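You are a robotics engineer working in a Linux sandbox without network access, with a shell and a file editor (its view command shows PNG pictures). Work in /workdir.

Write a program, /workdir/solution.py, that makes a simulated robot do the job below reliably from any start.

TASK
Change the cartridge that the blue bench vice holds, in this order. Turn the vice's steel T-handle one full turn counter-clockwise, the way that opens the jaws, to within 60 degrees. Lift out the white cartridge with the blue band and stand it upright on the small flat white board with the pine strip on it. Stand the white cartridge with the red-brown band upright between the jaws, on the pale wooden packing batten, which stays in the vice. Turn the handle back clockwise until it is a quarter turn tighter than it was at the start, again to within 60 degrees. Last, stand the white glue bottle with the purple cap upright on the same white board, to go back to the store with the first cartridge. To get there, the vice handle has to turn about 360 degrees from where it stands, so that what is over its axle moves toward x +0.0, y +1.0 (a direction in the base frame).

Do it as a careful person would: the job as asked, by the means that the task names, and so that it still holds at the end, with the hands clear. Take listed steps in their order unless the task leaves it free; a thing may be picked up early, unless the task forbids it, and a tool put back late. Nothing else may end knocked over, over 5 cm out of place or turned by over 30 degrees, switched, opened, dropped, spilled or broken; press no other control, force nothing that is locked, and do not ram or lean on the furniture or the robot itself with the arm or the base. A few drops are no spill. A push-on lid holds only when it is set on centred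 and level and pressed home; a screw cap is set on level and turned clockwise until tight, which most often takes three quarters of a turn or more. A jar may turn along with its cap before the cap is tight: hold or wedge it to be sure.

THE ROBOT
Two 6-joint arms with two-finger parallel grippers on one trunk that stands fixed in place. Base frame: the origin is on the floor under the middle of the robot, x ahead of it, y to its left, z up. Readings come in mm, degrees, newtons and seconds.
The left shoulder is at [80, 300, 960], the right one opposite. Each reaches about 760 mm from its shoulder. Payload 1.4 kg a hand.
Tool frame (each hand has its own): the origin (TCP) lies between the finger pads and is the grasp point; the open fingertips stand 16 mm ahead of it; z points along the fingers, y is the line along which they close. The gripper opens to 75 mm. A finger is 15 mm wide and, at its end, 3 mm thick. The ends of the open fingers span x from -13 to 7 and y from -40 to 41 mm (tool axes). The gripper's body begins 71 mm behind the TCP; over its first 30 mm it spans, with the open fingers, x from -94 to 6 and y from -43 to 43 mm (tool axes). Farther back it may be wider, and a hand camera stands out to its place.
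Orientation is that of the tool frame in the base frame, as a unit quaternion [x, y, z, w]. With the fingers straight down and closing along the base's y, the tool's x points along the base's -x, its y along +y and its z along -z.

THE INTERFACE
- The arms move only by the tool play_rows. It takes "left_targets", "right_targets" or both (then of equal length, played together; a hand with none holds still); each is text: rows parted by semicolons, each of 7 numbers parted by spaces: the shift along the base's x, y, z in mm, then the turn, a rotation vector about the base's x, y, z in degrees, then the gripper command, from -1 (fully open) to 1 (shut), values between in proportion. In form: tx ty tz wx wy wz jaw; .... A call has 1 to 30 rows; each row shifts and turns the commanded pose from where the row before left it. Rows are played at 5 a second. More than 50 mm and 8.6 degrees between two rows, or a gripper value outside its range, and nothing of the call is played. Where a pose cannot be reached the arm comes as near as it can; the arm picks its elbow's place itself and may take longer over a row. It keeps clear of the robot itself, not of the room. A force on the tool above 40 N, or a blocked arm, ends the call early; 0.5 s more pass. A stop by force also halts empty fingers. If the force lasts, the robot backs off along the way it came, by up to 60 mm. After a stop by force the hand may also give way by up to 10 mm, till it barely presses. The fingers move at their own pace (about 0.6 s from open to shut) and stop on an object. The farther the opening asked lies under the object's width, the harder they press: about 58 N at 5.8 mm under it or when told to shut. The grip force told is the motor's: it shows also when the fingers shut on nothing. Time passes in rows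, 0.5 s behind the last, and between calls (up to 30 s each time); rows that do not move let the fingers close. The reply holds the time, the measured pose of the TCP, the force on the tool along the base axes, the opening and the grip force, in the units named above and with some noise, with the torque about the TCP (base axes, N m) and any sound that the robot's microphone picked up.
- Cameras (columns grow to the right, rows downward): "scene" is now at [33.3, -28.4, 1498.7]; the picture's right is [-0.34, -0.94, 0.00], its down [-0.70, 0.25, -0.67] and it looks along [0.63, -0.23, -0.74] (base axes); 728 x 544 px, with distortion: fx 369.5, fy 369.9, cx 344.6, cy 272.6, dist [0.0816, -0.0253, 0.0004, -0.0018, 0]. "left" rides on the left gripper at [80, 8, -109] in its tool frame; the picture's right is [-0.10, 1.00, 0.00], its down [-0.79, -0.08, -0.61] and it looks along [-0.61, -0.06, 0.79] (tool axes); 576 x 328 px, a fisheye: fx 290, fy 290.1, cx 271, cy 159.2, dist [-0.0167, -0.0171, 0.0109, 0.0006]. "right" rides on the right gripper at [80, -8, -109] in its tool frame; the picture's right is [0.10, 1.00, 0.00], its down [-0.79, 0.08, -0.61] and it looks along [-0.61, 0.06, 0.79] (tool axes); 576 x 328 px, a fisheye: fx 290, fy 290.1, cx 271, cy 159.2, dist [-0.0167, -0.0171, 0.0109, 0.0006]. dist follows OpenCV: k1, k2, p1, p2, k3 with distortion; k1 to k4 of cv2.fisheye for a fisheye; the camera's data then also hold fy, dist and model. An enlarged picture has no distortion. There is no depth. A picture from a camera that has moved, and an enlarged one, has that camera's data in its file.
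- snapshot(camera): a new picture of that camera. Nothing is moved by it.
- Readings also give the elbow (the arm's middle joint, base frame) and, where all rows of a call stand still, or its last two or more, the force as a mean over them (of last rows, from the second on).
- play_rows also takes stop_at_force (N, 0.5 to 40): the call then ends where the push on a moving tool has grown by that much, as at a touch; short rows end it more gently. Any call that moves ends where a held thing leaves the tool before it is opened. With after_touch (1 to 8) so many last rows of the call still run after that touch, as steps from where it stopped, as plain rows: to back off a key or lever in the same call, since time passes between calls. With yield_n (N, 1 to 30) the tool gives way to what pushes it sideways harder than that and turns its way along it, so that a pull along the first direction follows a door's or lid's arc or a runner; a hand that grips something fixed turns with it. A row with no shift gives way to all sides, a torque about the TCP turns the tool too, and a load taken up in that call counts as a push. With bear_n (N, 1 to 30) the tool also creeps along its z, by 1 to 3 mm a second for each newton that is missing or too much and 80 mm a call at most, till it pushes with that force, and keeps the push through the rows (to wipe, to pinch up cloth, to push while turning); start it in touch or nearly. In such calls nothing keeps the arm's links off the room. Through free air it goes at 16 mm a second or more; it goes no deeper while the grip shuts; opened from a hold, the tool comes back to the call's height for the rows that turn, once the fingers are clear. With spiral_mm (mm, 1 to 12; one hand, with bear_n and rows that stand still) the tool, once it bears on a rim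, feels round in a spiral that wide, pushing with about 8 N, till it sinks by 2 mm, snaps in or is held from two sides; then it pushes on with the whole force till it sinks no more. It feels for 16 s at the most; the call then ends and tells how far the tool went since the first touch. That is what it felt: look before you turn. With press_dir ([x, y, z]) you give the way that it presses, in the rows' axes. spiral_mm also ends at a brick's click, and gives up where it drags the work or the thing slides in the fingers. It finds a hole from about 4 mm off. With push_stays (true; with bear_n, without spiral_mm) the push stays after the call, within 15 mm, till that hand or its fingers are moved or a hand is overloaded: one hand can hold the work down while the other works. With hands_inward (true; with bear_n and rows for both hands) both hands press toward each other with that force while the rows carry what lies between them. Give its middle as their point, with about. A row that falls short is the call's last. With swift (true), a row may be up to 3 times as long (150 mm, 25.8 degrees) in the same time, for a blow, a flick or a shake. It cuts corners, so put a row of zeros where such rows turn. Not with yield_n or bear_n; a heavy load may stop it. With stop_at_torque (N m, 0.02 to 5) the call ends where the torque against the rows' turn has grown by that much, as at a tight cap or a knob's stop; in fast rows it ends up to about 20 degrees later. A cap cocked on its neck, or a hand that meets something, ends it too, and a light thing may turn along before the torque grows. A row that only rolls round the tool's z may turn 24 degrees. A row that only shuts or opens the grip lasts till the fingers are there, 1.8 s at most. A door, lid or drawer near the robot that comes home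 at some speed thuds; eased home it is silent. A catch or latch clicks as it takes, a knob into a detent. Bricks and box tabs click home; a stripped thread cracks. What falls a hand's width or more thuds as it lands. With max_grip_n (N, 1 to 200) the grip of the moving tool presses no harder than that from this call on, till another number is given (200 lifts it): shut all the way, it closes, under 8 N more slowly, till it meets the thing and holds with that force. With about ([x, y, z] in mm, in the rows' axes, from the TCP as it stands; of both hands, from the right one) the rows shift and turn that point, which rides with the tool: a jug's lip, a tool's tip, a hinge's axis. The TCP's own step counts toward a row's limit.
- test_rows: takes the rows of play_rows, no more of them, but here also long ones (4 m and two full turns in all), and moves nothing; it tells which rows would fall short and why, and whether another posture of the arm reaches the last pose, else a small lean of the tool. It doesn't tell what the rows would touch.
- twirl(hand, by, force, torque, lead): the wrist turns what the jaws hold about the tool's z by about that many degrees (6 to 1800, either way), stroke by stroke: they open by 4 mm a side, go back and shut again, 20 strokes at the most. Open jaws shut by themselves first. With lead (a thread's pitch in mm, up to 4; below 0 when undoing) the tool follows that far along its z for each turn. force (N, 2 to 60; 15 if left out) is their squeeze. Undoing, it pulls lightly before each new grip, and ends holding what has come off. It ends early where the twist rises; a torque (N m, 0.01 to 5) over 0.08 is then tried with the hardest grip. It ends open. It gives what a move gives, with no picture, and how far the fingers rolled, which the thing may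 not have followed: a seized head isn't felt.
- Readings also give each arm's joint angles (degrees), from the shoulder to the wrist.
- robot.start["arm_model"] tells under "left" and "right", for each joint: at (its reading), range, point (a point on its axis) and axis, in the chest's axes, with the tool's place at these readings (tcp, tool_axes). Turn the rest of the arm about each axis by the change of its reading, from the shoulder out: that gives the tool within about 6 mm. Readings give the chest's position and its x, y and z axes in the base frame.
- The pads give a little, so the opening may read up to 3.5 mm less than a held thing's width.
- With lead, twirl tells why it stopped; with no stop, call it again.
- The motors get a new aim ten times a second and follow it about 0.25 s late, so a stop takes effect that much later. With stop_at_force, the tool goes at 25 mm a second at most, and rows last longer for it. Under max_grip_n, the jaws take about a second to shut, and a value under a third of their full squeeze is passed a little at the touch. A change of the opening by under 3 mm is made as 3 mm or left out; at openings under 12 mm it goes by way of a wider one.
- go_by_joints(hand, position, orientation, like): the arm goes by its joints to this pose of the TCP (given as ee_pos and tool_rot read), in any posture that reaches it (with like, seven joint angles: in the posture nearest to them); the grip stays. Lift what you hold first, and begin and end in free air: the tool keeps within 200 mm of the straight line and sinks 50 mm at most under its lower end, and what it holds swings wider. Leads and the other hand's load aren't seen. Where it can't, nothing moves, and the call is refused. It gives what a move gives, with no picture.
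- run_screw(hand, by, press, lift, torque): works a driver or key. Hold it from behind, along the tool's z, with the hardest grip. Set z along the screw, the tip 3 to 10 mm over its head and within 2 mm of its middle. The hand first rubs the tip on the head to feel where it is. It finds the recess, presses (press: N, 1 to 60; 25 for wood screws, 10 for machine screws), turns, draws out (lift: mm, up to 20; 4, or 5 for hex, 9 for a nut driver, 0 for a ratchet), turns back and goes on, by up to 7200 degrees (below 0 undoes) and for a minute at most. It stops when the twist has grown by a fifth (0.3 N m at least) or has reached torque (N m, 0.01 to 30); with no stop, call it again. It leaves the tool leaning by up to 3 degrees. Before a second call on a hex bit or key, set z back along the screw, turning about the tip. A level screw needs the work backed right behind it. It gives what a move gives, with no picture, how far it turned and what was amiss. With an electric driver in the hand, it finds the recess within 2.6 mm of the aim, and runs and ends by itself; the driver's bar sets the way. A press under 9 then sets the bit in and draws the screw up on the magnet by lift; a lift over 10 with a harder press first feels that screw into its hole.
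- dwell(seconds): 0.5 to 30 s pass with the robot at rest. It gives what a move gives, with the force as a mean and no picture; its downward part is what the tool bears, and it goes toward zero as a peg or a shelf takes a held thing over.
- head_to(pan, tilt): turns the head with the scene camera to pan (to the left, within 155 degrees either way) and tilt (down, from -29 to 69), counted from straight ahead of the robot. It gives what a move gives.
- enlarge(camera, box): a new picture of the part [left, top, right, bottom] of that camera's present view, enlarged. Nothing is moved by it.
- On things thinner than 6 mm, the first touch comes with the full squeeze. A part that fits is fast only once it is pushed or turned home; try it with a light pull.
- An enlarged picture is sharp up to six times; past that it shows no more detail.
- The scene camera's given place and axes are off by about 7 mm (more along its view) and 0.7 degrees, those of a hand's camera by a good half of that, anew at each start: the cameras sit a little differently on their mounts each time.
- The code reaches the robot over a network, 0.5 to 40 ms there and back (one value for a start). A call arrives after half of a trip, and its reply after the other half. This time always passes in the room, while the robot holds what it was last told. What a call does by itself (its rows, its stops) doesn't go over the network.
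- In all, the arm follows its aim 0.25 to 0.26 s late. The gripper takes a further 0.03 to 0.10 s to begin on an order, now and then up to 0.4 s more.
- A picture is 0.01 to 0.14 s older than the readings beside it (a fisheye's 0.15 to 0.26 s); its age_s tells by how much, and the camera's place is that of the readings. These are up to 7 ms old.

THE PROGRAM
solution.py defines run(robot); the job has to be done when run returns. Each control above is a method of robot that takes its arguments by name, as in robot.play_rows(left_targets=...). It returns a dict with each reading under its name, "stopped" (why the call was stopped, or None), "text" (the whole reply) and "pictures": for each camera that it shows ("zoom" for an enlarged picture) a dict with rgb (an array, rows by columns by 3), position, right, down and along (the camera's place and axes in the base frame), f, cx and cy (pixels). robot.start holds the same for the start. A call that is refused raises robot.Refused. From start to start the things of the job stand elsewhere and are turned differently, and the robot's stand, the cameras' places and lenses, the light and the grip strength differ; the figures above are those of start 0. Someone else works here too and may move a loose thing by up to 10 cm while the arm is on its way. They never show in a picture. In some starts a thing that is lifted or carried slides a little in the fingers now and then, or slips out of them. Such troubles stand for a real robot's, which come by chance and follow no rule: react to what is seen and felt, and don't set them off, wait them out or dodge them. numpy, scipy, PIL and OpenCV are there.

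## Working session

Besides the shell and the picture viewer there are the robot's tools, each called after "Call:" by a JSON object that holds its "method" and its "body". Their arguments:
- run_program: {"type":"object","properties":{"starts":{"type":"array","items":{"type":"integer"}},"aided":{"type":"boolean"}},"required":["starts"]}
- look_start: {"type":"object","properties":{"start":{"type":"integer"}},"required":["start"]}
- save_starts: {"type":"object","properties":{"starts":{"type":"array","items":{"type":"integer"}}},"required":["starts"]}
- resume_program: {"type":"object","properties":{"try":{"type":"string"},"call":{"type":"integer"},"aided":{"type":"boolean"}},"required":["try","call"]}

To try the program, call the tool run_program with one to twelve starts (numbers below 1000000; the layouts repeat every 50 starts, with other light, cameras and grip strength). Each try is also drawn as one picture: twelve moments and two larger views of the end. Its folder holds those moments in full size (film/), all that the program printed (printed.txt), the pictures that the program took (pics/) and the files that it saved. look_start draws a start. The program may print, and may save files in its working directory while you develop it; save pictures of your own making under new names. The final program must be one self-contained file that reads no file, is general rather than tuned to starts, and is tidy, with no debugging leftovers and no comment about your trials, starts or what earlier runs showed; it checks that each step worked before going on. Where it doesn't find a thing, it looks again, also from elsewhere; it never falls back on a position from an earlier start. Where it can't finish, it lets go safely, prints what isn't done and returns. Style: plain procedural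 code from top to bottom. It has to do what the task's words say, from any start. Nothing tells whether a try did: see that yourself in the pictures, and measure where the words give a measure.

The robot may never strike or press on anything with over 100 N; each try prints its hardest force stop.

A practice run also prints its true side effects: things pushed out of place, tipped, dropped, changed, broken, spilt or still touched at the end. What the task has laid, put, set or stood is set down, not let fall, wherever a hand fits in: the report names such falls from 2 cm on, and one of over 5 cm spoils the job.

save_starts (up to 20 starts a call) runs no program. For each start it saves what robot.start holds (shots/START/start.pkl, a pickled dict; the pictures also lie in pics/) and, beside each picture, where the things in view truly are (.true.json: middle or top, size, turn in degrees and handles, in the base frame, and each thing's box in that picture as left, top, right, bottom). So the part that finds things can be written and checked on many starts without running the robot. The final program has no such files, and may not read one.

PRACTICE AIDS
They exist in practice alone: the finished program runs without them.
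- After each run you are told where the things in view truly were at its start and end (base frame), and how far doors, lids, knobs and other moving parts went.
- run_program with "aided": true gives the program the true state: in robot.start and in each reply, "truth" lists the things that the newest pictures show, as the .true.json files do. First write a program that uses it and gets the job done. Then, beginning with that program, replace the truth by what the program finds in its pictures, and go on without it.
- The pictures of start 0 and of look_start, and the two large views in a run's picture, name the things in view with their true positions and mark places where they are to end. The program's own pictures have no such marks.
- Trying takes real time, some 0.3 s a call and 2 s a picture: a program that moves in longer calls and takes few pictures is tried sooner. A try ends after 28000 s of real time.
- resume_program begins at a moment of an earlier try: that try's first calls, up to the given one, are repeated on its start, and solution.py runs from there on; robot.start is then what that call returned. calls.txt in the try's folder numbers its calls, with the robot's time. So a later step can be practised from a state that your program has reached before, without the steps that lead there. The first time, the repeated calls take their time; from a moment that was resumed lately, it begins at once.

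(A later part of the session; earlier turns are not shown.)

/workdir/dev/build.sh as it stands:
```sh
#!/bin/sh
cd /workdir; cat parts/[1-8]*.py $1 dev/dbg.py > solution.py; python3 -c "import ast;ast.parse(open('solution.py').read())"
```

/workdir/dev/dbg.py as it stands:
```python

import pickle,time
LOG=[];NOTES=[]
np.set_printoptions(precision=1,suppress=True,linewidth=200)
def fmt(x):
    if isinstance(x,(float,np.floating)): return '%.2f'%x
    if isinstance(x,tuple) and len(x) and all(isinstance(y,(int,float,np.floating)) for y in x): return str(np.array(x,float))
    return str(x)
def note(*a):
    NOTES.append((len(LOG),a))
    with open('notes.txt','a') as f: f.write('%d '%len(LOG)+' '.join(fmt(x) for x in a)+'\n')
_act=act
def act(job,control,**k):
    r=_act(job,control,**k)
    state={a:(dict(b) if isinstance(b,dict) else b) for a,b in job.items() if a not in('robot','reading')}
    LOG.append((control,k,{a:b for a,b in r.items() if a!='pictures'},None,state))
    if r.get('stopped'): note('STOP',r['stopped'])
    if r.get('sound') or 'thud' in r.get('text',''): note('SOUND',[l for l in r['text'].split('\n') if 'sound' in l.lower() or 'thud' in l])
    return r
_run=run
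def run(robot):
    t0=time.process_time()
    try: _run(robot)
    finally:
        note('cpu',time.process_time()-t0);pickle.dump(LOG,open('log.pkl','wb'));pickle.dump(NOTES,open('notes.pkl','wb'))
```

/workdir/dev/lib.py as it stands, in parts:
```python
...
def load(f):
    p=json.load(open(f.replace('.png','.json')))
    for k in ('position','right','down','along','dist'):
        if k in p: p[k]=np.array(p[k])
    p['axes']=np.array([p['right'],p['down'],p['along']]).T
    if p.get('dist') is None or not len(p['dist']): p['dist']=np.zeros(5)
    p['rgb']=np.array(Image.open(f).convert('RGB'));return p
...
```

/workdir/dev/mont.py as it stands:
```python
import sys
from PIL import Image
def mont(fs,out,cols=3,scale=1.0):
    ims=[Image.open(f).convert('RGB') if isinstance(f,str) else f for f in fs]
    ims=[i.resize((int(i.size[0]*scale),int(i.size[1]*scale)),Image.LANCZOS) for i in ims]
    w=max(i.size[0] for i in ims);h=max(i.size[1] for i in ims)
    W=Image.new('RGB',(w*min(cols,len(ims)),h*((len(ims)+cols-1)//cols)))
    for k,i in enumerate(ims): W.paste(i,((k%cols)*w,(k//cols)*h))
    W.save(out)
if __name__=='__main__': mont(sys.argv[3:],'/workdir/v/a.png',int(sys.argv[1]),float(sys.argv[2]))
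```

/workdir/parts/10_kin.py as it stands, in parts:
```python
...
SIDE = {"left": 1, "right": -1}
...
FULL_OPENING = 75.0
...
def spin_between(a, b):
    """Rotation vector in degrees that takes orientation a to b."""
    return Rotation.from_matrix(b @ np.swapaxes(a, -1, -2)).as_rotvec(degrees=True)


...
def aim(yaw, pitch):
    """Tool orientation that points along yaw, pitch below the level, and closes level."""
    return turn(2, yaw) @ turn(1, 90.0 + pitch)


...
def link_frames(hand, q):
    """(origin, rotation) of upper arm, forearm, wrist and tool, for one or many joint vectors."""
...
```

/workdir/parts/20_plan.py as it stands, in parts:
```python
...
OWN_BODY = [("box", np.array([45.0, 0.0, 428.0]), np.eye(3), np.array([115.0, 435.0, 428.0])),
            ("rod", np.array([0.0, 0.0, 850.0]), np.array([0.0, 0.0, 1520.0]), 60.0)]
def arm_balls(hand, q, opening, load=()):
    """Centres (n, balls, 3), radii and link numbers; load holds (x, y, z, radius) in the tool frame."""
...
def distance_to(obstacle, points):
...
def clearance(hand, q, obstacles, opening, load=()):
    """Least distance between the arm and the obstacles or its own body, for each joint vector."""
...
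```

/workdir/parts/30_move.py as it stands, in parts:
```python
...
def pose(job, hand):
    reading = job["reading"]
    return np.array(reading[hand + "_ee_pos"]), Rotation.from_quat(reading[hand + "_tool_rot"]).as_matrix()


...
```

```bash
cd /workdir; cut -c1-220 runs/010_start0/notes.txt | grep -v "   crank"
```

```text
8 stands blue [ 462.1 -431.8  823. ] [  9.4 -17.8   4. ] 0.59 True
10 vice [ 471.7 -470.9   -1.     0.2    0. ] 0.65
14 board [ 689.3 -311.4   -0.3] [ 687.9 -310.9    0.4] 0.68
16 stands blue [ 471.5 -449.6  823. ] [ 0.8 -0.9  7.1] 0.67 True
20 stands red [593.6 -51.1 860. ] [21.3  3.2  0.3] 0.53 True
24 stands bottle [540.9 -78.  860. ] [ 6.8  2.  91.3] 0.67 True
24 stroke right [ 0. -0. -1.] 0.04 90.04 0.04
27 hand right vice [-13.2   2.6  -1.7  -3.4  -0.7  -0.6  -0.3] 0.59 False
31   pinched 18.40 [-43.1   9.7 123.9  43.6  -2.3  47.4]
39 stroke right [ 0. -0. -1.] -89.50 90.50 90.50
41 hand right vice [-16.6  -2.6   0.9  -4.    0.3  -1.   88.1] 0.56 False
45   pinched 18.40 [-53.5  32.7 113.8  31.1  -2.9  36.9]
57 stroke right [ 0. -0. -1.] -89.78 0.22 270.22
59 hand right vice [-16.7  -2.    1.8  -3.9   0.2  -1.1 268.9] 0.55 False
62   pinched 18.40 [-53.8  31.7 114.3  31.4  -2.6  37.1]
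73 handle 369.95 [ -1.2  -1.9  -1.1 369.1] 0.66
75 board [ 687.9 -310.9    0.4] [ 687.9 -310.6    0.3] 0.68
77 stands blue [ 472.3 -450.5  823. ] [ 0.6 -0.1  0.2] 0.67 True
79 stands red [614.9 -47.9 860. ] [ 0.6  0.1 12.5] 0.65 True
81 stands bottle [547.6 -76.  860. ] [-0.4  0.1 99.6] 0.67 True
81 blue {'merit': np.float64(52.43680895563282), 'hand': 'right', 'pitch': 24.0, 'yaw': np.float64(-20.043829853006113), 'slope': 24, 'spot': 0.0}
84 hand right blue [-12.2   5.7  13.3  -0.8  -2.6   0.8 116.1] 0.49 True
87 hand right blue [-12.    5.2  12.9  -1.1  -2.4   1.4 122. ] 0.56 True
90   gripped 45.50 [-19.8  -5.5 131.9 -14.8  -0.2   0.2]
92  carry blue [ 625.9 -311.   877. ] -0.59 21 1
94    off [ 0.6 -0.5  1. ]
95 hover blue right (array([152.7,  -0.3,  50.9]), array([[-0.4, -0. ,  0.9],
       [ 0. ,  1. ,  0. ],
       [-0.9,  0. , -0.4]])) [ 614.5 -306.2  935.9]
97 held right blue [-12.    5.2  12.9] [-10.8   8.8  11.6  -0.2   2.1] 0.57
99 board [ 687.9 -310.6    0.3] [ 687.4 -310.6    0.2] 0.57
100    off [ 1.  -1.   1.8]
101    lower 24.00 5.40 1.60
102    lower 24.54 1.40 -0.80
102    stands off [-1.9 -0.5  1.2]
107 board [ 687.9 -310.6    0.3] [ 687.5 -311.1    0.3] 0.68
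109 stands blue [ 624.  -311.5  877. ] [ 3.9 -2.5  2.1] 0.61 True
111 stands red [615.5 -47.8 860. ] [-0.1 -0.1 13.9] 0.66 True
113 stands bottle [547.2 -75.9 860. ] [ 0.4  0.2 89.9] 0.67 True
115 board [ 687.5 -311.1    0.3] [ 687.5 -310.9    0.3] 0.68
117 stands blue [ 627.9 -314.   877. ] [0.1 0.3 1.1] 0.60 True
119 stands red [615.4 -47.9 860. ] [0.  0.1 6.9] 0.65 True
121 stands bottle [547.6 -75.8 860. ] [ -0.5  -0.1 100.2] 0.67 True
121 red {'merit': np.float64(21.131425387744027), 'hand': 'right', 'pitch': 32.0, 'yaw': np.float64(24.418937049249767), 'slope': 32, 'spot': 1}
124 hand right red [-15.    3.9  11.9   1.7  -2.4   0.7 112.7] 0.58 True
126 hand right red [-17.    4.5  13.3   1.7  -2.2   2.5 122.8] 0.56 True
129   gripped 45.30 [25.7 33.1 68.8 17.  -0.9  1.1]
130  carry red [ 470.7 -458.9  823. ] -21.41 29 2
132    off [ 0.6  0.8 -2.9]
133 hover red right (array([145.6,  -1.6,  70.4]), array([[-0.5,  0. ,  0.9],
       [ 0. ,  1. ,  0. ],
       [-0.9,  0. , -0.5]])) [ 450.8 -337.6  910.4]
135 held right red [-17.    4.5  13.3] [-12.2   6.8  13.6   1.3   2.1] 0.55
137    off [ 1.6 -0.5  1.9]
139    off [ 0.2 -0.4 -1.3]
140    off [0.8 3.6 0.7]
141    off [-0.9 -1.5 -1.2]
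143    off [ 1.4 -1.4  2.4]
144    lower 18.89 8.30 1.60
145    lower 18.10 2.10 -0.80
145    stands off [-3.6  1.1 -1.8]
150 board [ 687.5 -310.9    0.3] [ 687.6 -310.8    0.2] 0.66
152 stands blue [ 628.1 -313.7  877. ] [-0.2  0.4 -0.2] 0.60 True
154 stands red [ 467.1 -457.8  823. ] [ 2.1  4.9 18.1] 0.66 True
156 stands bottle [547.1 -75.9 860. ] [ 0.   0.  96.5] 0.62 True
156 stroke right [ 0. -0. -1.] 9.11 -90.89 369.11
158 hand right vice [-12.9   0.9  -0.3  -3.4  -0.6  -0.5 368.7] 0.60 False
161   pinched 18.40 [-41.6   7.8 125.9  43.9  -2.8  48.5]
169 stroke right [ 0. -0. -1.] 90.19 -89.81 270.19
172 hand right vice [-11.7   1.9   0.2  -2.3  -1.2  -0.2 275.6] 0.55 False
175   pinched 18.20 [-29.8  16.3 143.1  18.6  -1.8  60.4]
186 stroke right [ 0. -0. -1.] 92.57 -92.43 92.57
189 hand right vice [-10.4   1.8   0.8  -2.   -0.6  -0.4  99.4] 0.57 False
192   pinched 18.20 [-29.3  18.3 141.9  18.9  -1.8  60.9]
198 STOP stopped in row 6 (right hand): the arm was blocked (hand on something outside); the commanded pose is now the measured one
200 stroke right [ 0. -0. -1.] 34.87 -90.13 34.87
203 hand right vice [-10.    2.8  -2.   -3.4  -1.1  -0.6  43.9] 0.56 False
211 handle 43.94 [-1.5 -1.7 -0.8  2.2] 0.64
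211 stroke right [ 0. -0. -1.] 2.17 -87.83 2.17
214 hand right vice [-12.1   2.7  -0.4  -3.6  -0.6  -0.7   0.7] 0.61 False
217   pinched 18.40 [-42.5   9.8 123.2  44.9  -2.9  48. ]
228 handle -86.57 [ -3.   -0.4   1.4 -83.8] 0.66
230 board [ 687.6 -310.8    0.2] [ 687.5 -310.9    0.2] 0.67
232 stands blue [ 627.8 -313.3  877. ] [-0.  -0.3 -1. ] 0.60 True
234 stands red [ 469.1 -452.9  823. ] [4.1 0.2 5. ] 0.66 True
236 stands bottle [547.1 -75.8 860. ] [ 0.5 -0.  92.4] 0.62 True
236 bottle {'merit': np.float64(36.867507286595746), 'hand': 'right', 'pitch': 34.0, 'yaw': np.float64(69.685423015795), 'slope': 34, 'spot': 105.0}
240 hand right bottle [-13.5  11.6   5.5   0.9  -2.5   0.7  67.8] 0.54 True
243 hand right bottle [-9.8 21.6 16.3  1.  -1.9  2.5 87.2] 0.30 False
248 board [ 687.5 -310.9    0.2] [ 687.5 -310.7    0.1] 0.67
250 stands blue [ 627.8 -313.6  877. ] [-0.1 -0.1  1.1] 0.60 True
252 stands red [ 473.2 -452.6  823. ] [-0.4  0.5 11.5] 0.66 True
254 stands bottle [547.7 -75.9 860. ] [ 0.1  0.3 90.1] 0.61 True
254 bottle {'merit': np.float64(36.977665391307234), 'hand': 'right', 'pitch': 34.0, 'yaw': np.float64(69.7110876513049), 'slope': 34, 'spot': 105.0}
258 hand right bottle [-12.5   9.1   6.1   1.3   1.8   2.1 110.5] 0.49 True
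260 hand right bottle [-17.9   8.2   5.9   3.6   0.4   5.  129. ] 0.32 True
265 board [ 687.5 -310.7    0.1] [ 687.4 -310.8    0.2] 0.67
267 stands blue [ 627.7 -313.7  877. ] [0.2 0.2 0.1] 0.62 True
269 stands red [ 472.9 -452.2  823. ] [-0.1  0.   3.4] 0.66 True
271 stands bottle [547.7 -75.5 860. ] [-0.2 -0.6 90.9] 0.62 True
271 bottle {'merit': np.float64(30.828942469319763), 'hand': 'right', 'pitch': 28.0, 'yaw': np.float64(54.66668177648601), 'slope': 28, 'spot': 105.0}
274 hand right bottle [-8.7 14.4 12.7 -0.1 -1.1  1.9 87.4] 0.52 True
276 hand right bottle [-15.9   8.6  12.9  -0.   -0.9   0.4  84.5] 0.50 True
279   gripped 49.20 [ 17.9  23.1 105.1  -5.4  31.6 -19.5]
280  carry bottle [ 619.1 -206.   877. ] -26.80 27 1
282    off [ 0.7 -0.2 -0.9]
283 hover bottle right (array([60.3,  0.9, 34. ]), array([[-0.5,  0. ,  0.9],
       [-0. ,  1. , -0. ],
       [-0.9, -0. , -0.5]])) [ 603.9 -197.6  934. ]
285 held right bottle [-15.9   8.6  12.9] [10.9 23.  28.1  1.  -2.9] 0.33
287 board [ 687.4 -310.8    0.2] [ 688.7 -314.8    1.6] 0.66
289    off [0.6 0.5 0.5]
290    lower 15.10 5.40 1.32
291    lower 14.81 0.60 -0.66
291    stands off [-1.3  1.3  0.5]
297 board [ 687.4 -310.8    0.2] [ 687.7 -310.7    0.3] 0.65
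299 stands blue [ 627.9 -313.6  877. ] [ 0.  -0.3  2.8] 0.61 True
301 stands red [ 472.8 -452.2  823. ] [ 0.2 -0.1  4.5] 0.66 True
303 stands bottle [ 617.8 -204.7  877. ] [ 0.8 -4.9  6.3] 0.65 True
303 cpu 75.56
```

```bash
cd /workdir; cut -c1-220 runs/010_start14/notes.txt; echo; cut -c1-220 runs/010_start13/notes.txt | grep -v "   crank"
```

```text
8 stands blue [ 351.1 -467.6  823. ] [  5.3 -15.9   2.4] 0.50 True
10 vice [ 365.  -513.3  -14.3    0.4   25.1] 0.65
14 board [ 579.7 -409.8   -0.2] [ 577.8 -409.4    0.4] 0.71
16 stands blue [ 356.4 -483.6  823. ] [ 10.9 -12.   -5. ] 0.70 True
20 stands red [ 475.9 -119.3  860. ] [19.6 -1.4  8.1] 0.64 True
24 stands bottle [ 476. -197.  860.] [  3.3  -1.7 146.4] 0.58 True
24 stroke right [ 0. -0. -1.] 25.15 30.15 25.15
26 hand right vice [ 3.5 22.7  2.1  2.7  3.6  4.4 18.7] 0.54 False
34 handle 18.66 [-0.5 -0.6 -0.6 25. ] 0.66
34 stroke right [ 0. -0. -1.] 25.00 30.00 25.00
37 hand right vice [ 1.1 23.2  2.9  2.2  3.3  4.7 25.3] 0.59 False
45 handle 25.35 [-0.9 -0.1 -0.2 42.6] 0.65
45 stroke right [-0.   0.3 -0.9] -137.39 32.61 42.61
48 hand right vice [ 3.4 20.3 11.4  3.4  1.2  4.4 38.1] 0.39 False
58 handle 38.08 [-1.1 -0.2 -0.1 11.2] 0.65
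58 stroke right [ 0. -0. -1.] 11.17 31.17 11.17
62 hand right vice [ 2.4 21.8  2.9  2.8  2.8  4.7 11.4] 0.61 False
65   pinched 18.90 [-58.7   5.7 128.7  49.8  -1.9  26.1]
66    crank 23 14.20 f 7.70 r 82.10 u 1.00
67    crank 26 14.50 f 10.40 r 82.10 u 1.00
68    crank 27 14.50 f 13.30 r 82.10 u 1.00
69    crank 27 14.60 f 16.10 r 82.00 u 1.00
70    crank 27 14.60 f 18.90 r 81.90 u 1.00
71    crank 27 14.60 f 21.70 r 81.90 u 1.00
72    crank 27 14.60 f 24.00 r 81.90 u 1.00
73    crank 27 14.70 f 24.00 r 82.00 u 0.90
74    crank 27 14.70 f 24.00 r 82.00 u 0.90
75 STOP stopped in row 12 (right hand): the force on the tool passed its limit at 42 N (the readings are from after the stop); the commanded pose is now the measured one
80 handle 14.70 [-0.6 -0.9 -0.8 13.2] 0.66
80 stroke right [ 0. -0. -1.] 13.18 33.18 13.18
82 hand right vice [ 1.9 22.7  2.6  2.6  3.3  4.5 13.3] 0.62 False
85   pinched 18.90 [-58.2   5.  129.5  49.5  -2.3  26.8]
86    crank 25 15.70 f 7.80 r 82.50 u 0.90
87    crank 28 15.70 f 10.70 r 82.50 u 0.80
88    crank 28 15.80 f 13.60 r 82.50 u 0.80
89    crank 28 15.80 f 16.40 r 82.40 u 0.80
90    crank 28 15.80 f 19.30 r 82.40 u 0.80
91    crank 28 15.80 f 22.20 r 82.40 u 0.80
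92    crank 28 15.90 f 24.00 r 82.40 u 0.80
93    crank 28 15.90 f 24.00 r 82.40 u 0.80
94    crank 28 15.90 f 24.00 r 82.50 u 0.80
95 STOP stopped in row 12 (right hand): the force on the tool passed its limit at 42 N (the readings are from after the stop); the commanded pose is now the measured one
100 handle 15.93 [-0.7 -0.6 -0.7 43.7] 0.65
100 cpu 23.90

8 stands blue [645.1 -14.8 823. ] [22.6  0.2 11.9] 0.44 True
10 vice [695.7 -29.7 -14.8  44.2  -1.2] 0.68
14 board [745.3 224.   43.4] [742.5 224.8  44.1] 0.69
16 stands blue [667.7 -14.6 823. ] [17.8 -0.1  0.8] 0.54 True
20 stands red [476.8 328.7 860. ] [  9.    8.  -16.9] 0.50 True
24 stands bottle [583.5 426.9 860. ] [-13.3  -8.5  42.6] 0.50 True
24 stroke right [ 0.3 -0.4 -0.9] -1.19 93.81 -1.19
27 hand right vice [-2.3 -6.4 -0.1  2.7 -2.6 -3.5 -0.2] 0.57 False
31   pinched 18.40 [ 19.6  49.1  64.4  51.4 -26.5  66.5]
39 stroke right [ 0.3 -0.4 -0.9] -89.97 105.03 90.03
43 hand right vice [-1.1 -8.7  0.2  3.3 -2.5 -3.5 89.6] 0.50 False
46   pinched 19.00 [ 11.   65.7  52.2  43.8 -23.1  57.3]
59 stroke right [ 0.3 -0.4 -0.9] -73.67 -3.67 286.33
63 hand right vice [ -4.9  -4.9   1.9   2.2  -2.9  -4.9 291.7] 0.52 False
66   pinched 19.00 [ 12.7  61.5  53.9  47.4 -25.8  60.2]
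76 handle 359.15 [  1.7  -1.    0.7 352.3] 0.67
78 board [742.5 224.8  44.1] [742.1 224.9  44.2] 0.69
80 stands blue [685.5 -14.7 823. ] [0.1 0.1 0.4] 0.54 True
82 stands red [485.8 336.6 860. ] [ 0.5 -0.1 -2.5] 0.53 True
84 stands bottle [570.3 418.3 860. ] [ 0.1  0.3 24.2] 0.48 True
84 blue {'merit': np.float64(39.41907387988445), 'hand': 'left', 'pitch': 8.0, 'yaw': np.float64(-26.696312652581657), 'slope': 8, 'spot': 0.0}
88 hand left blue [-17.8  -8.4  14.1  -1.3  -2.1  -1.9  18.9] 0.60 True
91 hand left blue [-20.1  -7.7  13.9  -1.   -2.   -2.1  18.8] 0.62 True
94   gripped 45.70 [-28.4  48.9  69.6 -22.9   1.8  -0.2]
96  carry blue [697.7 181.6 877. ] 3.46 5 1
98    off [-1.1  0.1 -1. ]
99 hover blue left (array([166.2,   0.2,   4.1]), array([[-0.1,  0. ,  1. ],
       [-0. ,  1. , -0. ],
       [-1. , -0. , -0.1]])) [676.5 174.1 934.9]
101 held left blue [-20.1  -7.7  13.9] [-18.9 -11.9  17.7   2.3  -2.7] 0.57
103 board [742.1 224.9  44.2] [741.6 224.5  44.5] 0.65
106    off [ 1.2  0.  -0.4]
107    lower 29.81 9.50 1.60
108    lower 29.73 1.50 -0.80
108    stands off [-3.7  1.1 -5. ]
114 board [742.1 224.9  44.2] [742.2 224.7  44. ] 0.67
116 stands blue [694.  182.8 877. ] [ 2.3  1.6 -4.2] 0.49 True
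118 stands red [486.3 336.5 860. ] [ 0.2  0.  -5.3] 0.54 True
120 stands bottle [570.4 418.6 860. ] [-0.4 -0.2 37.7] 0.48 True
122 board [742.2 224.7  44. ] [742.  224.6  44.1] 0.66
124 stands blue [696.3 184.4 877. ] [ 0.   0.5 -3.9] 0.49 True
126 stands red [486.5 336.6 860. ] [-0.1  0.  -6.2] 0.52 True
128 stands bottle [569.9 418.4 860. ] [-0.2  0.  23.5] 0.47 True
128 red {'merit': np.float64(43.68209873250118), 'hand': 'left', 'pitch': 8.0, 'yaw': np.float64(4.904907974592191), 'slope': 8, 'spot': 1}
130 hand left red [-10.9  -9.   12.4   0.5  -3.   -0.7  22.1] 0.48 True
133 hand left red [-7.7 -9.8 12.6  0.2 -6.2 -0.2 22.7] 0.49 True
136   gripped 44.50 [  3.1  -9.4 144.6 -43.3   1.7  -0.4]
137  carry red [686.6 -21.8 823. ] -35.68 2 1
139    off [-0.1 -0.8  0.7]
140 hover red left (array([164.6,   0.7,  -6. ]), array([[-0.,  0.,  1.],
       [-0.,  1., -0.],
       [-1., -0., -0.]])) [595.8  48.6 913.3]
142 held left red [-7.7 -9.8 12.6] [ -8.9 -12.8  12.    0.8   0.9] 0.40
144    off [-0.4 -0.9  1.4]
146    off [ 1.7 -0.6  0.1]
147    off [-2.  -0.3 -0.8]
148    off [-0.1 -2.4  1.3]
150    off [ 0.8 -1.3  2.2]
151    lower 33.38 5.20 1.60
152    lower 33.50 1.60 -0.80
152    stands off [-0.3 -0.5  1.5]
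158 board [742.  224.6  44.1] [742.2 224.7  44. ] 0.66
160 stands blue [696.3 184.9 877. ] [-0.7 -0.5 -2.7] 0.49 True
162 stands red [686.3 -22.3 823. ] [ 4.8 -0.2 -6. ] 0.50 True
164 stands bottle [569.8 418.4 860. ] [ 0.1  0.6 35.2] 0.51 True
164 stroke right [ 0.3 -0.4 -0.9] -7.68 -82.68 352.32
167 hand right vice [ -1.7  -7.2  -0.1   2.8  -3.   -3.6 352. ] 0.59 False
170   pinched 18.40 [ 18.1  49.3  64.2  50.6 -26.   64.7]
177 stroke right [ 0.3 -0.4 -0.9] 96.14 -73.86 276.14
180 hand right vice [ -3.7  -8.2   1.4   3.8  -2.2  -2.8 274.9] 0.55 False
184   pinched 19.20 [ 28.2  49.9  84.1  34.6 -26.7  75.3]
196 stroke right [ 0.3 -0.4 -0.9] 105.53 -89.47 105.53
198 hand right vice [ -4.   -4.7   1.5   3.6  -2.   -3.5 106.7] 0.57 False
201   pinched 18.40 [ 28.4  53.5  81.5  35.2 -27.2  76.1]
217 handle -88.18 [ -0.1  -0.9   2.9 -82.7] 0.65
219 board [742.2 224.7  44. ] [742.1 224.7  44.1] 0.66
221 stands blue [695.6 184.4 877. ] [ 0.5  0.4 -9.4] 0.50 True
223 stands red [691.1 -22.5 823. ] [2.5 0.8 1.1] 0.50 True
225 stands bottle [569.8 419.  860. ] [-0.1 -0.1 35.8] 0.51 True
225 bottle {'merit': np.float64(43.275543347840234), 'hand': 'left', 'pitch': 34.0, 'yaw': np.float64(35.62826803151954), 'slope': 34, 'spot': 105.0}
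227 hand left bottle [ -8.5 -11.2  11.8  -1.1  -1.1  -1.   33.9] 0.45 True
230 hand left bottle [-11.   -9.2  10.7  -0.3  -2.4  -1.2  35.3] 0.34 False
234 board [742.1 224.7  44.1] [742.2 224.7  44. ] 0.66
236 stands blue [696.1 184.8 877. ] [ 0.2 -0.3 -0.2] 0.48 True
238 stands red [693.6 -21.7 823. ] [-0.2  0.2 -4.7] 0.49 True
240 stands bottle [569.8 418.9 860. ] [-0.7  0.  28.1] 0.50 True
240 bottle {'merit': np.float64(43.31687810865787), 'hand': 'left', 'pitch': 34.0, 'yaw': np.float64(28.148790893241227), 'slope': 34, 'spot': 105.0}
242 hand left bottle [-2.5 -8.1 10.4  0.1 -1.4 -1.  37.9] 0.44 True
245 hand left bottle [-19.3  20.9  11.1   6.3  -1.1  -2.8  22.6] 0.19 False
249 board [742.2 224.7  44. ] [742.2 224.7  43.9] 0.66
251 stands blue [696.3 184.5 877. ] [ 0.1  0.5 -8.5] 0.50 True
253 stands red [693.4 -21.5 823. ] [ 0.5 -0.1 -2. ] 0.50 True
255 stands bottle [569.1 418.9 860. ] [ 0.7 -0.1 35.1] 0.51 True
255 bottle {'merit': np.float64(29.722098839724666), 'hand': 'left', 'pitch': 28.0, 'yaw': np.float64(28.122286390302662), 'slope': 28, 'spot': 105.0}
257 hand left bottle [ 0.8 -6.6 11.6  0.2 -3.5 -0.5 39.3] 0.41 True
259 hand left bottle [-20.9  13.3  14.6   1.1  -4.    0.8  31.9] 0.22 False
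263 board [742.2 224.7  43.9] [742.2 224.7  44.1] 0.66
265 stands blue [696.4 185.  877. ] [-0.6 -0.2 -4.8] 0.49 True
267 stands red [693.9 -21.6 823. ] [-1.   0.2 -2. ] 0.50 True
269 stands bottle [569.8 418.8 860. ] [-0.3  0.1 30.1] 0.51 True
269 bottle {'merit': np.float64(12.96977659523177), 'hand': 'left', 'pitch': 22.0, 'yaw': np.float64(28.140759228215153), 'slope': 22, 'spot': 105.0}
271 hand left bottle [ -6.6 -11.3  12.5  -0.4  -3.3  -0.3  20. ] 0.38 True
273 hand left bottle [-34.7   7.7  14.8   0.2  -1.6   1.3  16.9] 0.19 False
277 board [742.2 224.7  44.1] [742.3 224.4  44. ] 0.66
279 stands blue [695.8 184.8 877. ] [ 0.4  0.1 -9.6] 0.48 True
281 stands red [692.9 -21.4 823. ] [-0.  -0.4 -2.9] 0.49 True
283 stands bottle [569.5 418.9 860. ] [ 0.2 -0.2 35.4] 0.51 True
283 bottle {'merit': np.float64(43.26900266041047), 'hand': 'left', 'pitch': 34.0, 'yaw': np.float64(35.61707955167349), 'slope': 34, 'spot': 105.0}
285 hand left bottle [ -6.8 -11.7  10.9  -0.4  -0.9   0.1  36.1] 0.45 True
288 hand left bottle [ -8.9 -12.3  12.4  -1.4  -0.5   0.5  34.4] 0.33 False
292 board [742.3 224.4  44. ] [742.  224.6  44.1] 0.66
294 stands blue [696.2 184.9 877. ] [-0.1 -0.3 -3.2] 0.48 True
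296 stands red [692.9 -21.8 823. ] [0.6 0.2 6.3] 0.50 True
298 stands bottle [569.7 418.8 860. ] [ 0.1  0.1 34.6] 0.51 True
298 bottle {'merit': np.float64(43.282073050964584), 'hand': 'left', 'pitch': 34.0, 'yaw': np.float64(28.12599878297776), 'slope': 34, 'spot': 105.0}
300 hand left bottle [-4.6 -9.1 11.1  0.5 -2.1 -1.1 37.7] 0.42 True
303 hand left bottle [-25.7  10.3  20.3   0.5  -2.7   0.3  27.9] 0.19 False
305 cpu 81.02
```

View /workdir/runs/010_start0/film.png

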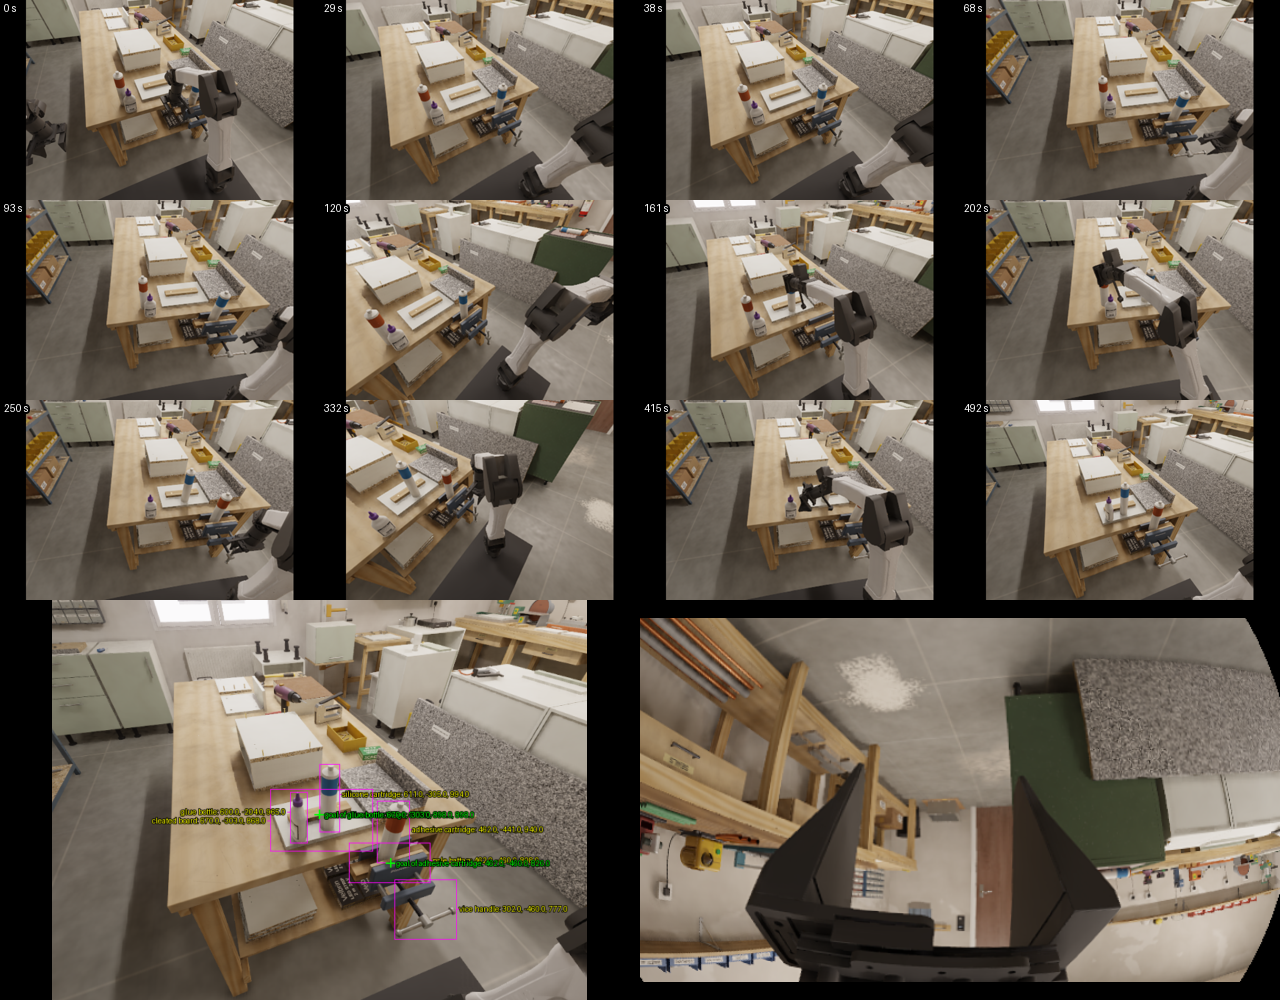

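```bash
cd /workdir; ls runs/010_start14/pics | grep png | tr '\n' ' '; sed -n '/^189 /,/^214 /p' runs/010_start0/notes.txt | cut -c1-150; cd runs/010_start14/pics; python3 ../../../dev/mont.py 3 0.8 006_scene.png 010_zoom.png 026_right.png 034_zoom.png 062_right.png 100_zoom.png; cat ../calls.txt | sed -n 60,78p | cut -c1-250
```

```text
000_left.png 000_right.png 000_scene.png 008_scene.png 010_zoom.png 012_zoom.png 015_scene.png 017_zoom.png 019_zoom.png 022_scene.png 024_zoom.png 026_scene.png 028_zoom.png 031_right.png 041_zoom.png 045_right.png 055_zoom.png 059_right.png 071_zoom.png 076_right.png 097_zoom.png 100_right.png 120_zoom.png 189 hand right vice [-10.4   1.8   0.8  -2.   -0.6  -0.4  99.4] 0.57 False
192   pinched 18.20 [-29.3  18.3 141.9  18.9  -1.8  60.9]
193    crank 87 90.10 f 9.30 r 82.50 u -0.30
194    crank 66 67.80 f 10.50 r 79.60 u 0.60
195    crank 44 51.90 f 13.40 r 78.70 u 0.30
196    crank 28 44.40 f 17.70 r 77.30 u 0.80
197    crank 20 34.90 f 21.20 r 76.90 u 1.10
198 STOP stopped in row 6 (right hand): the arm was blocked (hand on something outside); the commanded pose is now the measured one
200 stroke right [ 0. -0. -1.] 34.87 -90.13 34.87
203 hand right vice [-10.    2.8  -2.   -3.4  -1.1  -0.6  43.9] 0.56 False
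211 handle 43.94 [-1.5 -1.7 -0.8  2.2] 0.64
211 stroke right [ 0. -0. -1.] 2.17 -87.83 2.17
214 hand right vice [-12.1   2.7  -0.4  -3.6  -0.6  -0.7   0.7] 0.61 False
60 102.7 s play_rows
61 103.8 s play_rows
62 103.8 s snapshot
63 105.6 s play_rows
64 107.1 s play_rows
65 108.4 s play_rows
66 109.5 s play_rows
67 110.5 s play_rows
68 111.2 s play_rows
69 111.9 s play_rows
70 112.6 s play_rows
71 113.3 s play_rows
72 114.1 s play_rows
73 114.8 s play_rows
74 115.9 s play_rows
75 118.7 s play_rows
76 120.0 s play_rows
77 121.7 s play_rows
78 124.7 s play_rowsTraceback (most recent call last):
  File "/workdir/runs/010_start14/pics/../../../dev/mont.py", line 10, in <module>
    if __name__=='__main__': mont(sys.argv[3:],'/workdir/v/a.png',int(sys.argv[1]),float(sys.argv[2]))
                             ~~~~^^^^^^^^^^^^^^^^^^^^^^^^^^^^^^^^^^^^^^^^^^^^^^^^^^^^^^^^^^^^^^^^^^^^^
  File "/workdir/runs/010_start14/pics/../../../dev/mont.py", line 4, in mont
    ims=[Image.open(f).convert('RGB') if isinstance(f,str) else f for f in fs]
         ~~~~~~~~~~^^^
    fp = builtins.open(filename, "rb")
FileNotFoundError: [Errno 2] No such file or directory: '006_scene.png'
```

View /workdir/runs/010_start14/film.png

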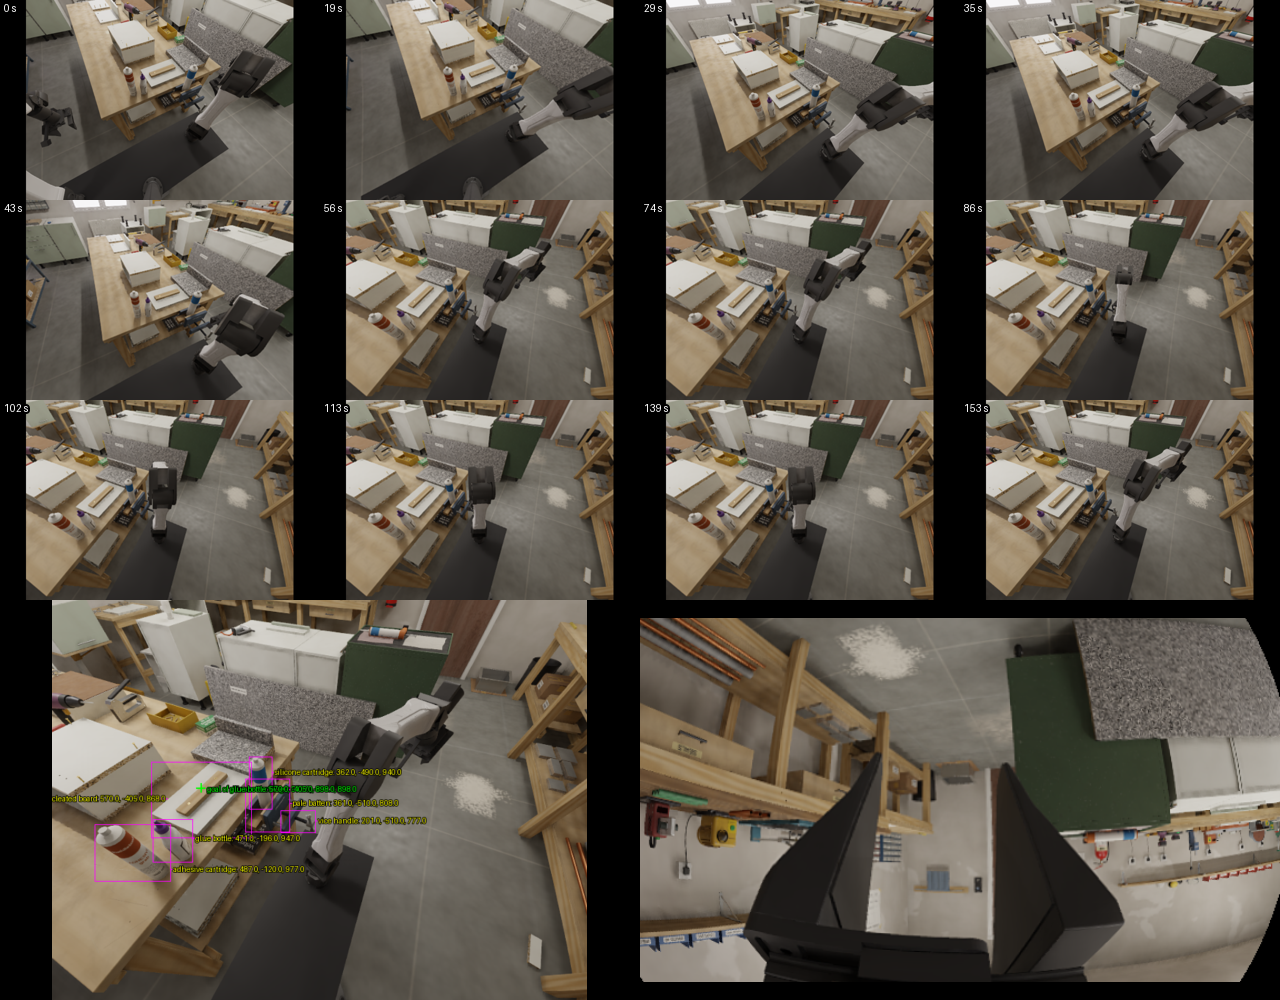

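```bash
cd /workdir/runs/010_start14/pics; python3 ../../../dev/mont.py 3 0.8 012_zoom.png 041_zoom.png 120_zoom.png 031_right.png 059_right.png 076_right.png; cd /workdir; python3 - <<'E'
import pickle,numpy as np
L=pickle.load(open('runs/010_start14/log.pkl','rb'))
for i in range(62,78):
    c,k,r,_,st=L[i]
    if 'right_ee_pos' in r: print(i+1,r['right_ee_pos'],r['right_ft_force'],r['right_ft_torque'],r['right_joint angles'],r['right_gripper_width'],(r['stopped'] or '')[:40], len(k.get('right_targets','').split(';')))
print(L[74][2]['text'])
E
```

```text
63 [183.0, -470.8, 903.0] [-1.7, 1.8, 0.8] [0.07, -0.01, 0.01] [-59.1, 1.9, 0.0, 121.3, 61.0, 90.6, 25.9] 49.6  4
64 [182.0, -469.8, 857.8] [-1.7, 0.1, 1.7] [0.06, 0.0, 0.04] [-58.7, 5.6, 0.0, 128.5, 49.6, 91.2, 26.1] 49.6  5
65 [179.0, -468.9, 857.1] [-2.4, 1.0, 3.3] [-0.03, -0.02, 0.07] [-58.7, 5.7, 0.0, 128.7, 49.8, 91.9, 26.1] 18.9  3
66 [180.0, -465.1, 856.3] [-0.4, -7.7, 7.1] [-0.17, -0.24, 0.04] [-58.0, 4.6, 0.0, 129.9, 49.1, 92.0, 26.8] 18.9  6
67 [180.0, -464.6, 856.1] [-2.3, -6.2, 6.3] [-0.24, -0.45, 0.05] [-57.8, 4.3, 0.0, 130.2, 48.9, 92.1, 26.9] 18.9  4
68 [180.0, -464.6, 856.1] [-2.8, -4.7, 5.7] [-0.28, -0.44, 0.06] [-57.8, 4.3, 0.0, 130.2, 48.9, 92.1, 26.9] 18.9  4
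69 [180.0, -464.5, 856.0] [-2.5, -5.3, 6.2] [-0.23, -0.42, 0.04] [-57.8, 4.3, 0.0, 130.2, 48.9, 92.1, 26.9] 18.9  4
70 [180.0, -464.5, 855.9] [-2.8, -4.9, 5.7] [-0.23, -0.41, 0.04] [-57.8, 4.3, 0.0, 130.2, 48.9, 92.1, 27.0] 18.9  4
71 [180.0, -464.5, 855.9] [-2.9, -5.2, 5.8] [-0.23, -0.39, 0.03] [-57.8, 4.3, 0.0, 130.2, 48.9, 92.1, 27.0] 18.9  4
72 [180.0, -464.5, 855.9] [-3.0, -5.0, 6.4] [-0.27, -0.4, 0.02] [-57.8, 4.3, 0.0, 130.2, 48.9, 92.1, 27.0] 18.9  4
73 [179.9, -464.4, 855.9] [-2.5, -6.3, 6.1] [-0.23, -0.41, 0.01] [-57.8, 4.3, 0.0, 130.2, 48.9, 92.1, 27.0] 18.9  4
74 [179.9, -464.4, 855.9] [-2.1, -4.4, 5.2] [-0.28, -0.41, 0.03] [-57.8, 4.3, 0.0, 130.2, 48.9, 92.1, 27.0] 18.9  3
75 [176.8, -467.0, 855.5] [1.7, 1.8, 4.1] [0.09, 0.15, -0.04] [-58.4, 4.0, 0.0, 130.6, 48.3, 92.4, 25.4] 18.9 stopped in row 12 (right hand): the forc 13
76 [176.3, -471.7, 853.9] [2.1, 0.7, 1.2] [0.11, -0.03, -0.07] [-58.8, 4.0, 0.0, 130.7, 47.0, 92.8, 24.9] 49.6  3
77 [176.2, -470.1, 912.8] [-1.5, 0.2, -1.6] [0.02, -0.06, 0.0] [-58.1, -0.7, 0.0, 121.2, 62.6, 93.4, 25.4] 49.6  6
78 [-73.2, -719.5, 1036.7] [0.3, 3.1, -2.0] [0.01, -0.02, -0.02] [-107.6, 11.7, 0.0, 84.5, 44.9, 90.1, 0.6] 49.6  12
time_s: 118.7
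left_ee_pos: [-75.1, 718.2, 1036.6]
left_tool_rot: [0.764, -0.552, -0.271, -0.195]
left_ft_force: [0.3, -0.1, 0.7]
left_ft_torque: [-0.01, -0.01, 0.0]
left_gripper_width: 0.0
left_grasp_force: 40.2
left_joint angles: [-107.8, 11.4, 0.0, 85.1, 44.5, 90.4, 0.4]
left_elbow: [38.0, 369.1, 1219.0]
right_ee_pos: [176.8, -467.0, 855.5]
right_tool_rot: [0.667, 0.744, -0.013, -0.03]
right_ft_force: [1.7, 1.8, 4.1]
right_ft_torque: [0.09, 0.15, -0.04]
right_gripper_width: 18.9
right_grasp_force: 53.0
right_joint angles: [-58.4, 4.0, 0.0, 130.6, 48.3, 92.4, 25.4]
right_elbow: [79.9, -333.0, 1223.0]
right joints allow a turn about the tool's z of: [90.0, -150.0]
chest position: [-0.0, 0.1, 960.0]
chest axes: [[1.0, 0.0, 0.0], [0.0, 1.0, -0.0001], [0.0, 0.0001, 1.0]]
head pan, tilt: [-64.4, 50.7]
stops so far: 1, the hardest at 42 N
stopped in row 12 (right hand): the force on the tool passed its limit at 42 N (the readings are from after the stop); the commanded pose is now the measured one
```

View /workdir/v/a.png

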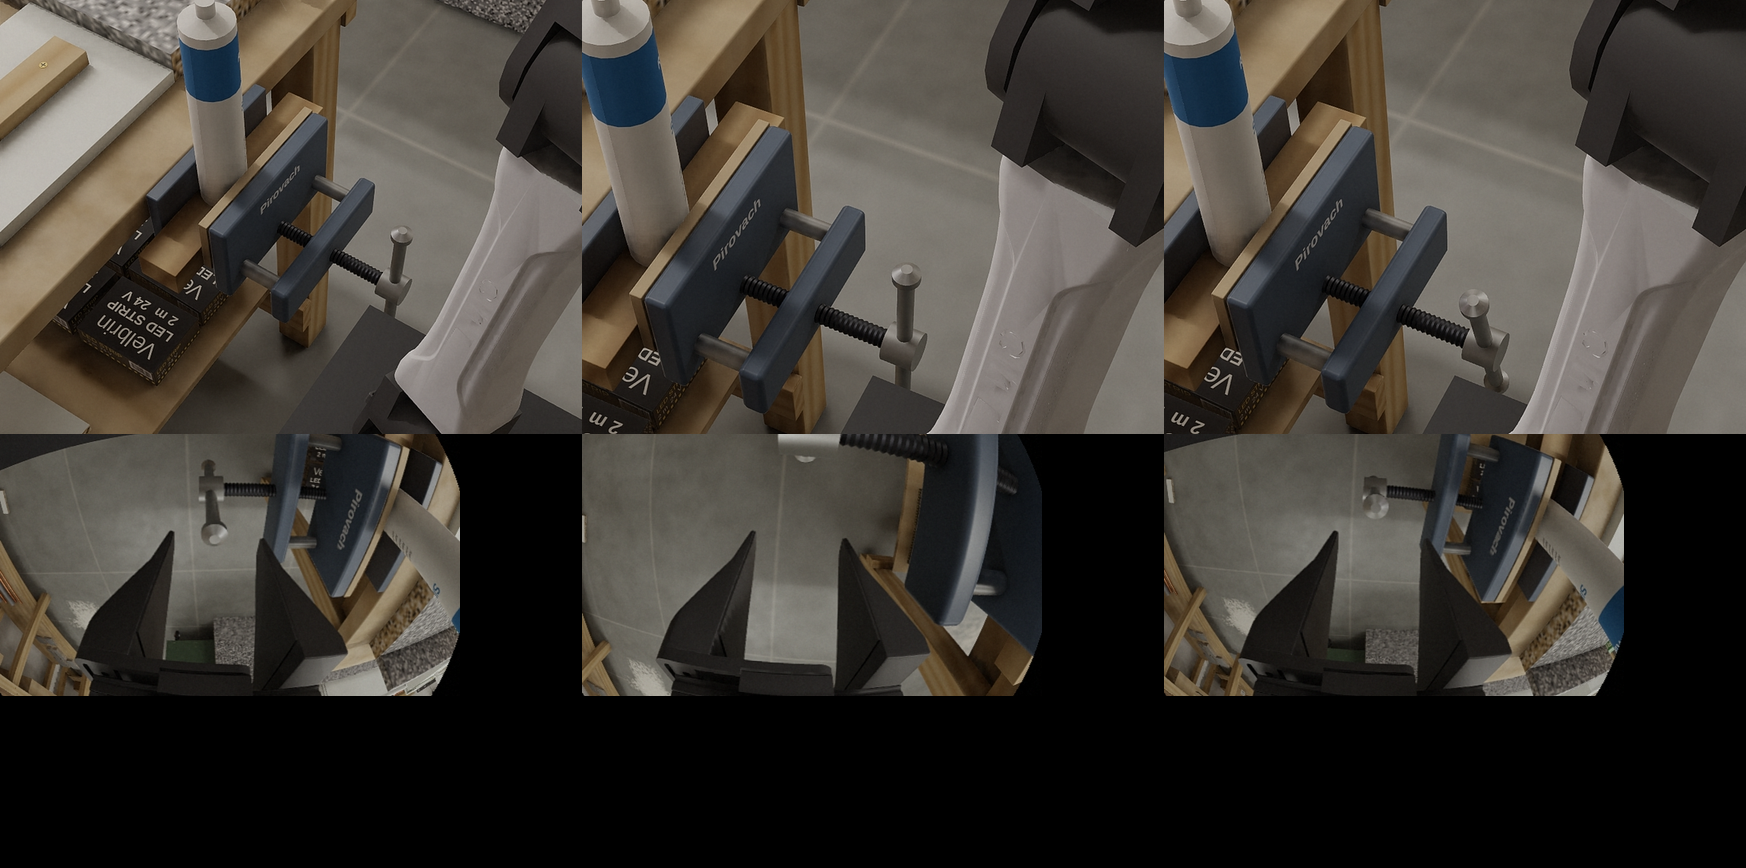

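```bash
cd /workdir; cat > dev/e7.py <<'E'
def run(robot):
    job = dict(robot=robot, reading=robot.start, foot={}, jaw={hand: FULL_OPENING for hand in SIDE},
               push={hand: (np.zeros(3), np.zeros(3)) for hand in SIDE})
    hand='right';tcp,rot=pose(job,hand);out=[]
    def test(T,R,jaw=0.5):
        rows=[np.r_[0,0,150,0,0,0],np.r_[T+[0,0,150]-tcp-[0,0,150],spin_between(rot,R)],np.r_[0,0,-150,0,0,0]]
        r=robot.test_rows(right_targets='; '.join(' '.join('%.2f'%x for x in (*row,jaw)) for row in rows))
        return r
    print(tcp)
    for y in (-490,-470,-460,-450,-430):
        print(y,test(np.array([180,y,856.]),aim(-90,90)@np.eye(3)))
        print(y,test(np.array([180,y,856.]),aim(90,90)@np.eye(3))['text'])
E
sh dev/build.sh dev/e7.py; python3 - <<'E'
import sys;sys.path.insert(0,'/workdir/dev')
from lib import *
q=np.array([-57.8,4.3,130.2,48.9,-2.1,27.0])
c,r,l=arm_balls('right',q,18.9);d=distance_to(OWN_BODY[0],c[0])-r;k=np.argsort(d)[:4];print(d[k],k,c[0,k]);print(clearance('right',q,[],18.9),link_frames('right',q)[3])
E
```

```text
[26.3 27.8 35.1 36. ] [26 28 30 25] [[ 168.3 -468.3  847.8]
 [ 167.7 -472.   864.7]
 [ 164.8 -470.1  887. ]
 [ 191.1 -466.2  846.4]]
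[26.3] (array([ 180. , -464.5,  856.2]), array([[-0.1,  1. , -0.1],
       [ 1. ,  0.1,  0. ],
       [ 0. , -0.1, -1. ]]))
```

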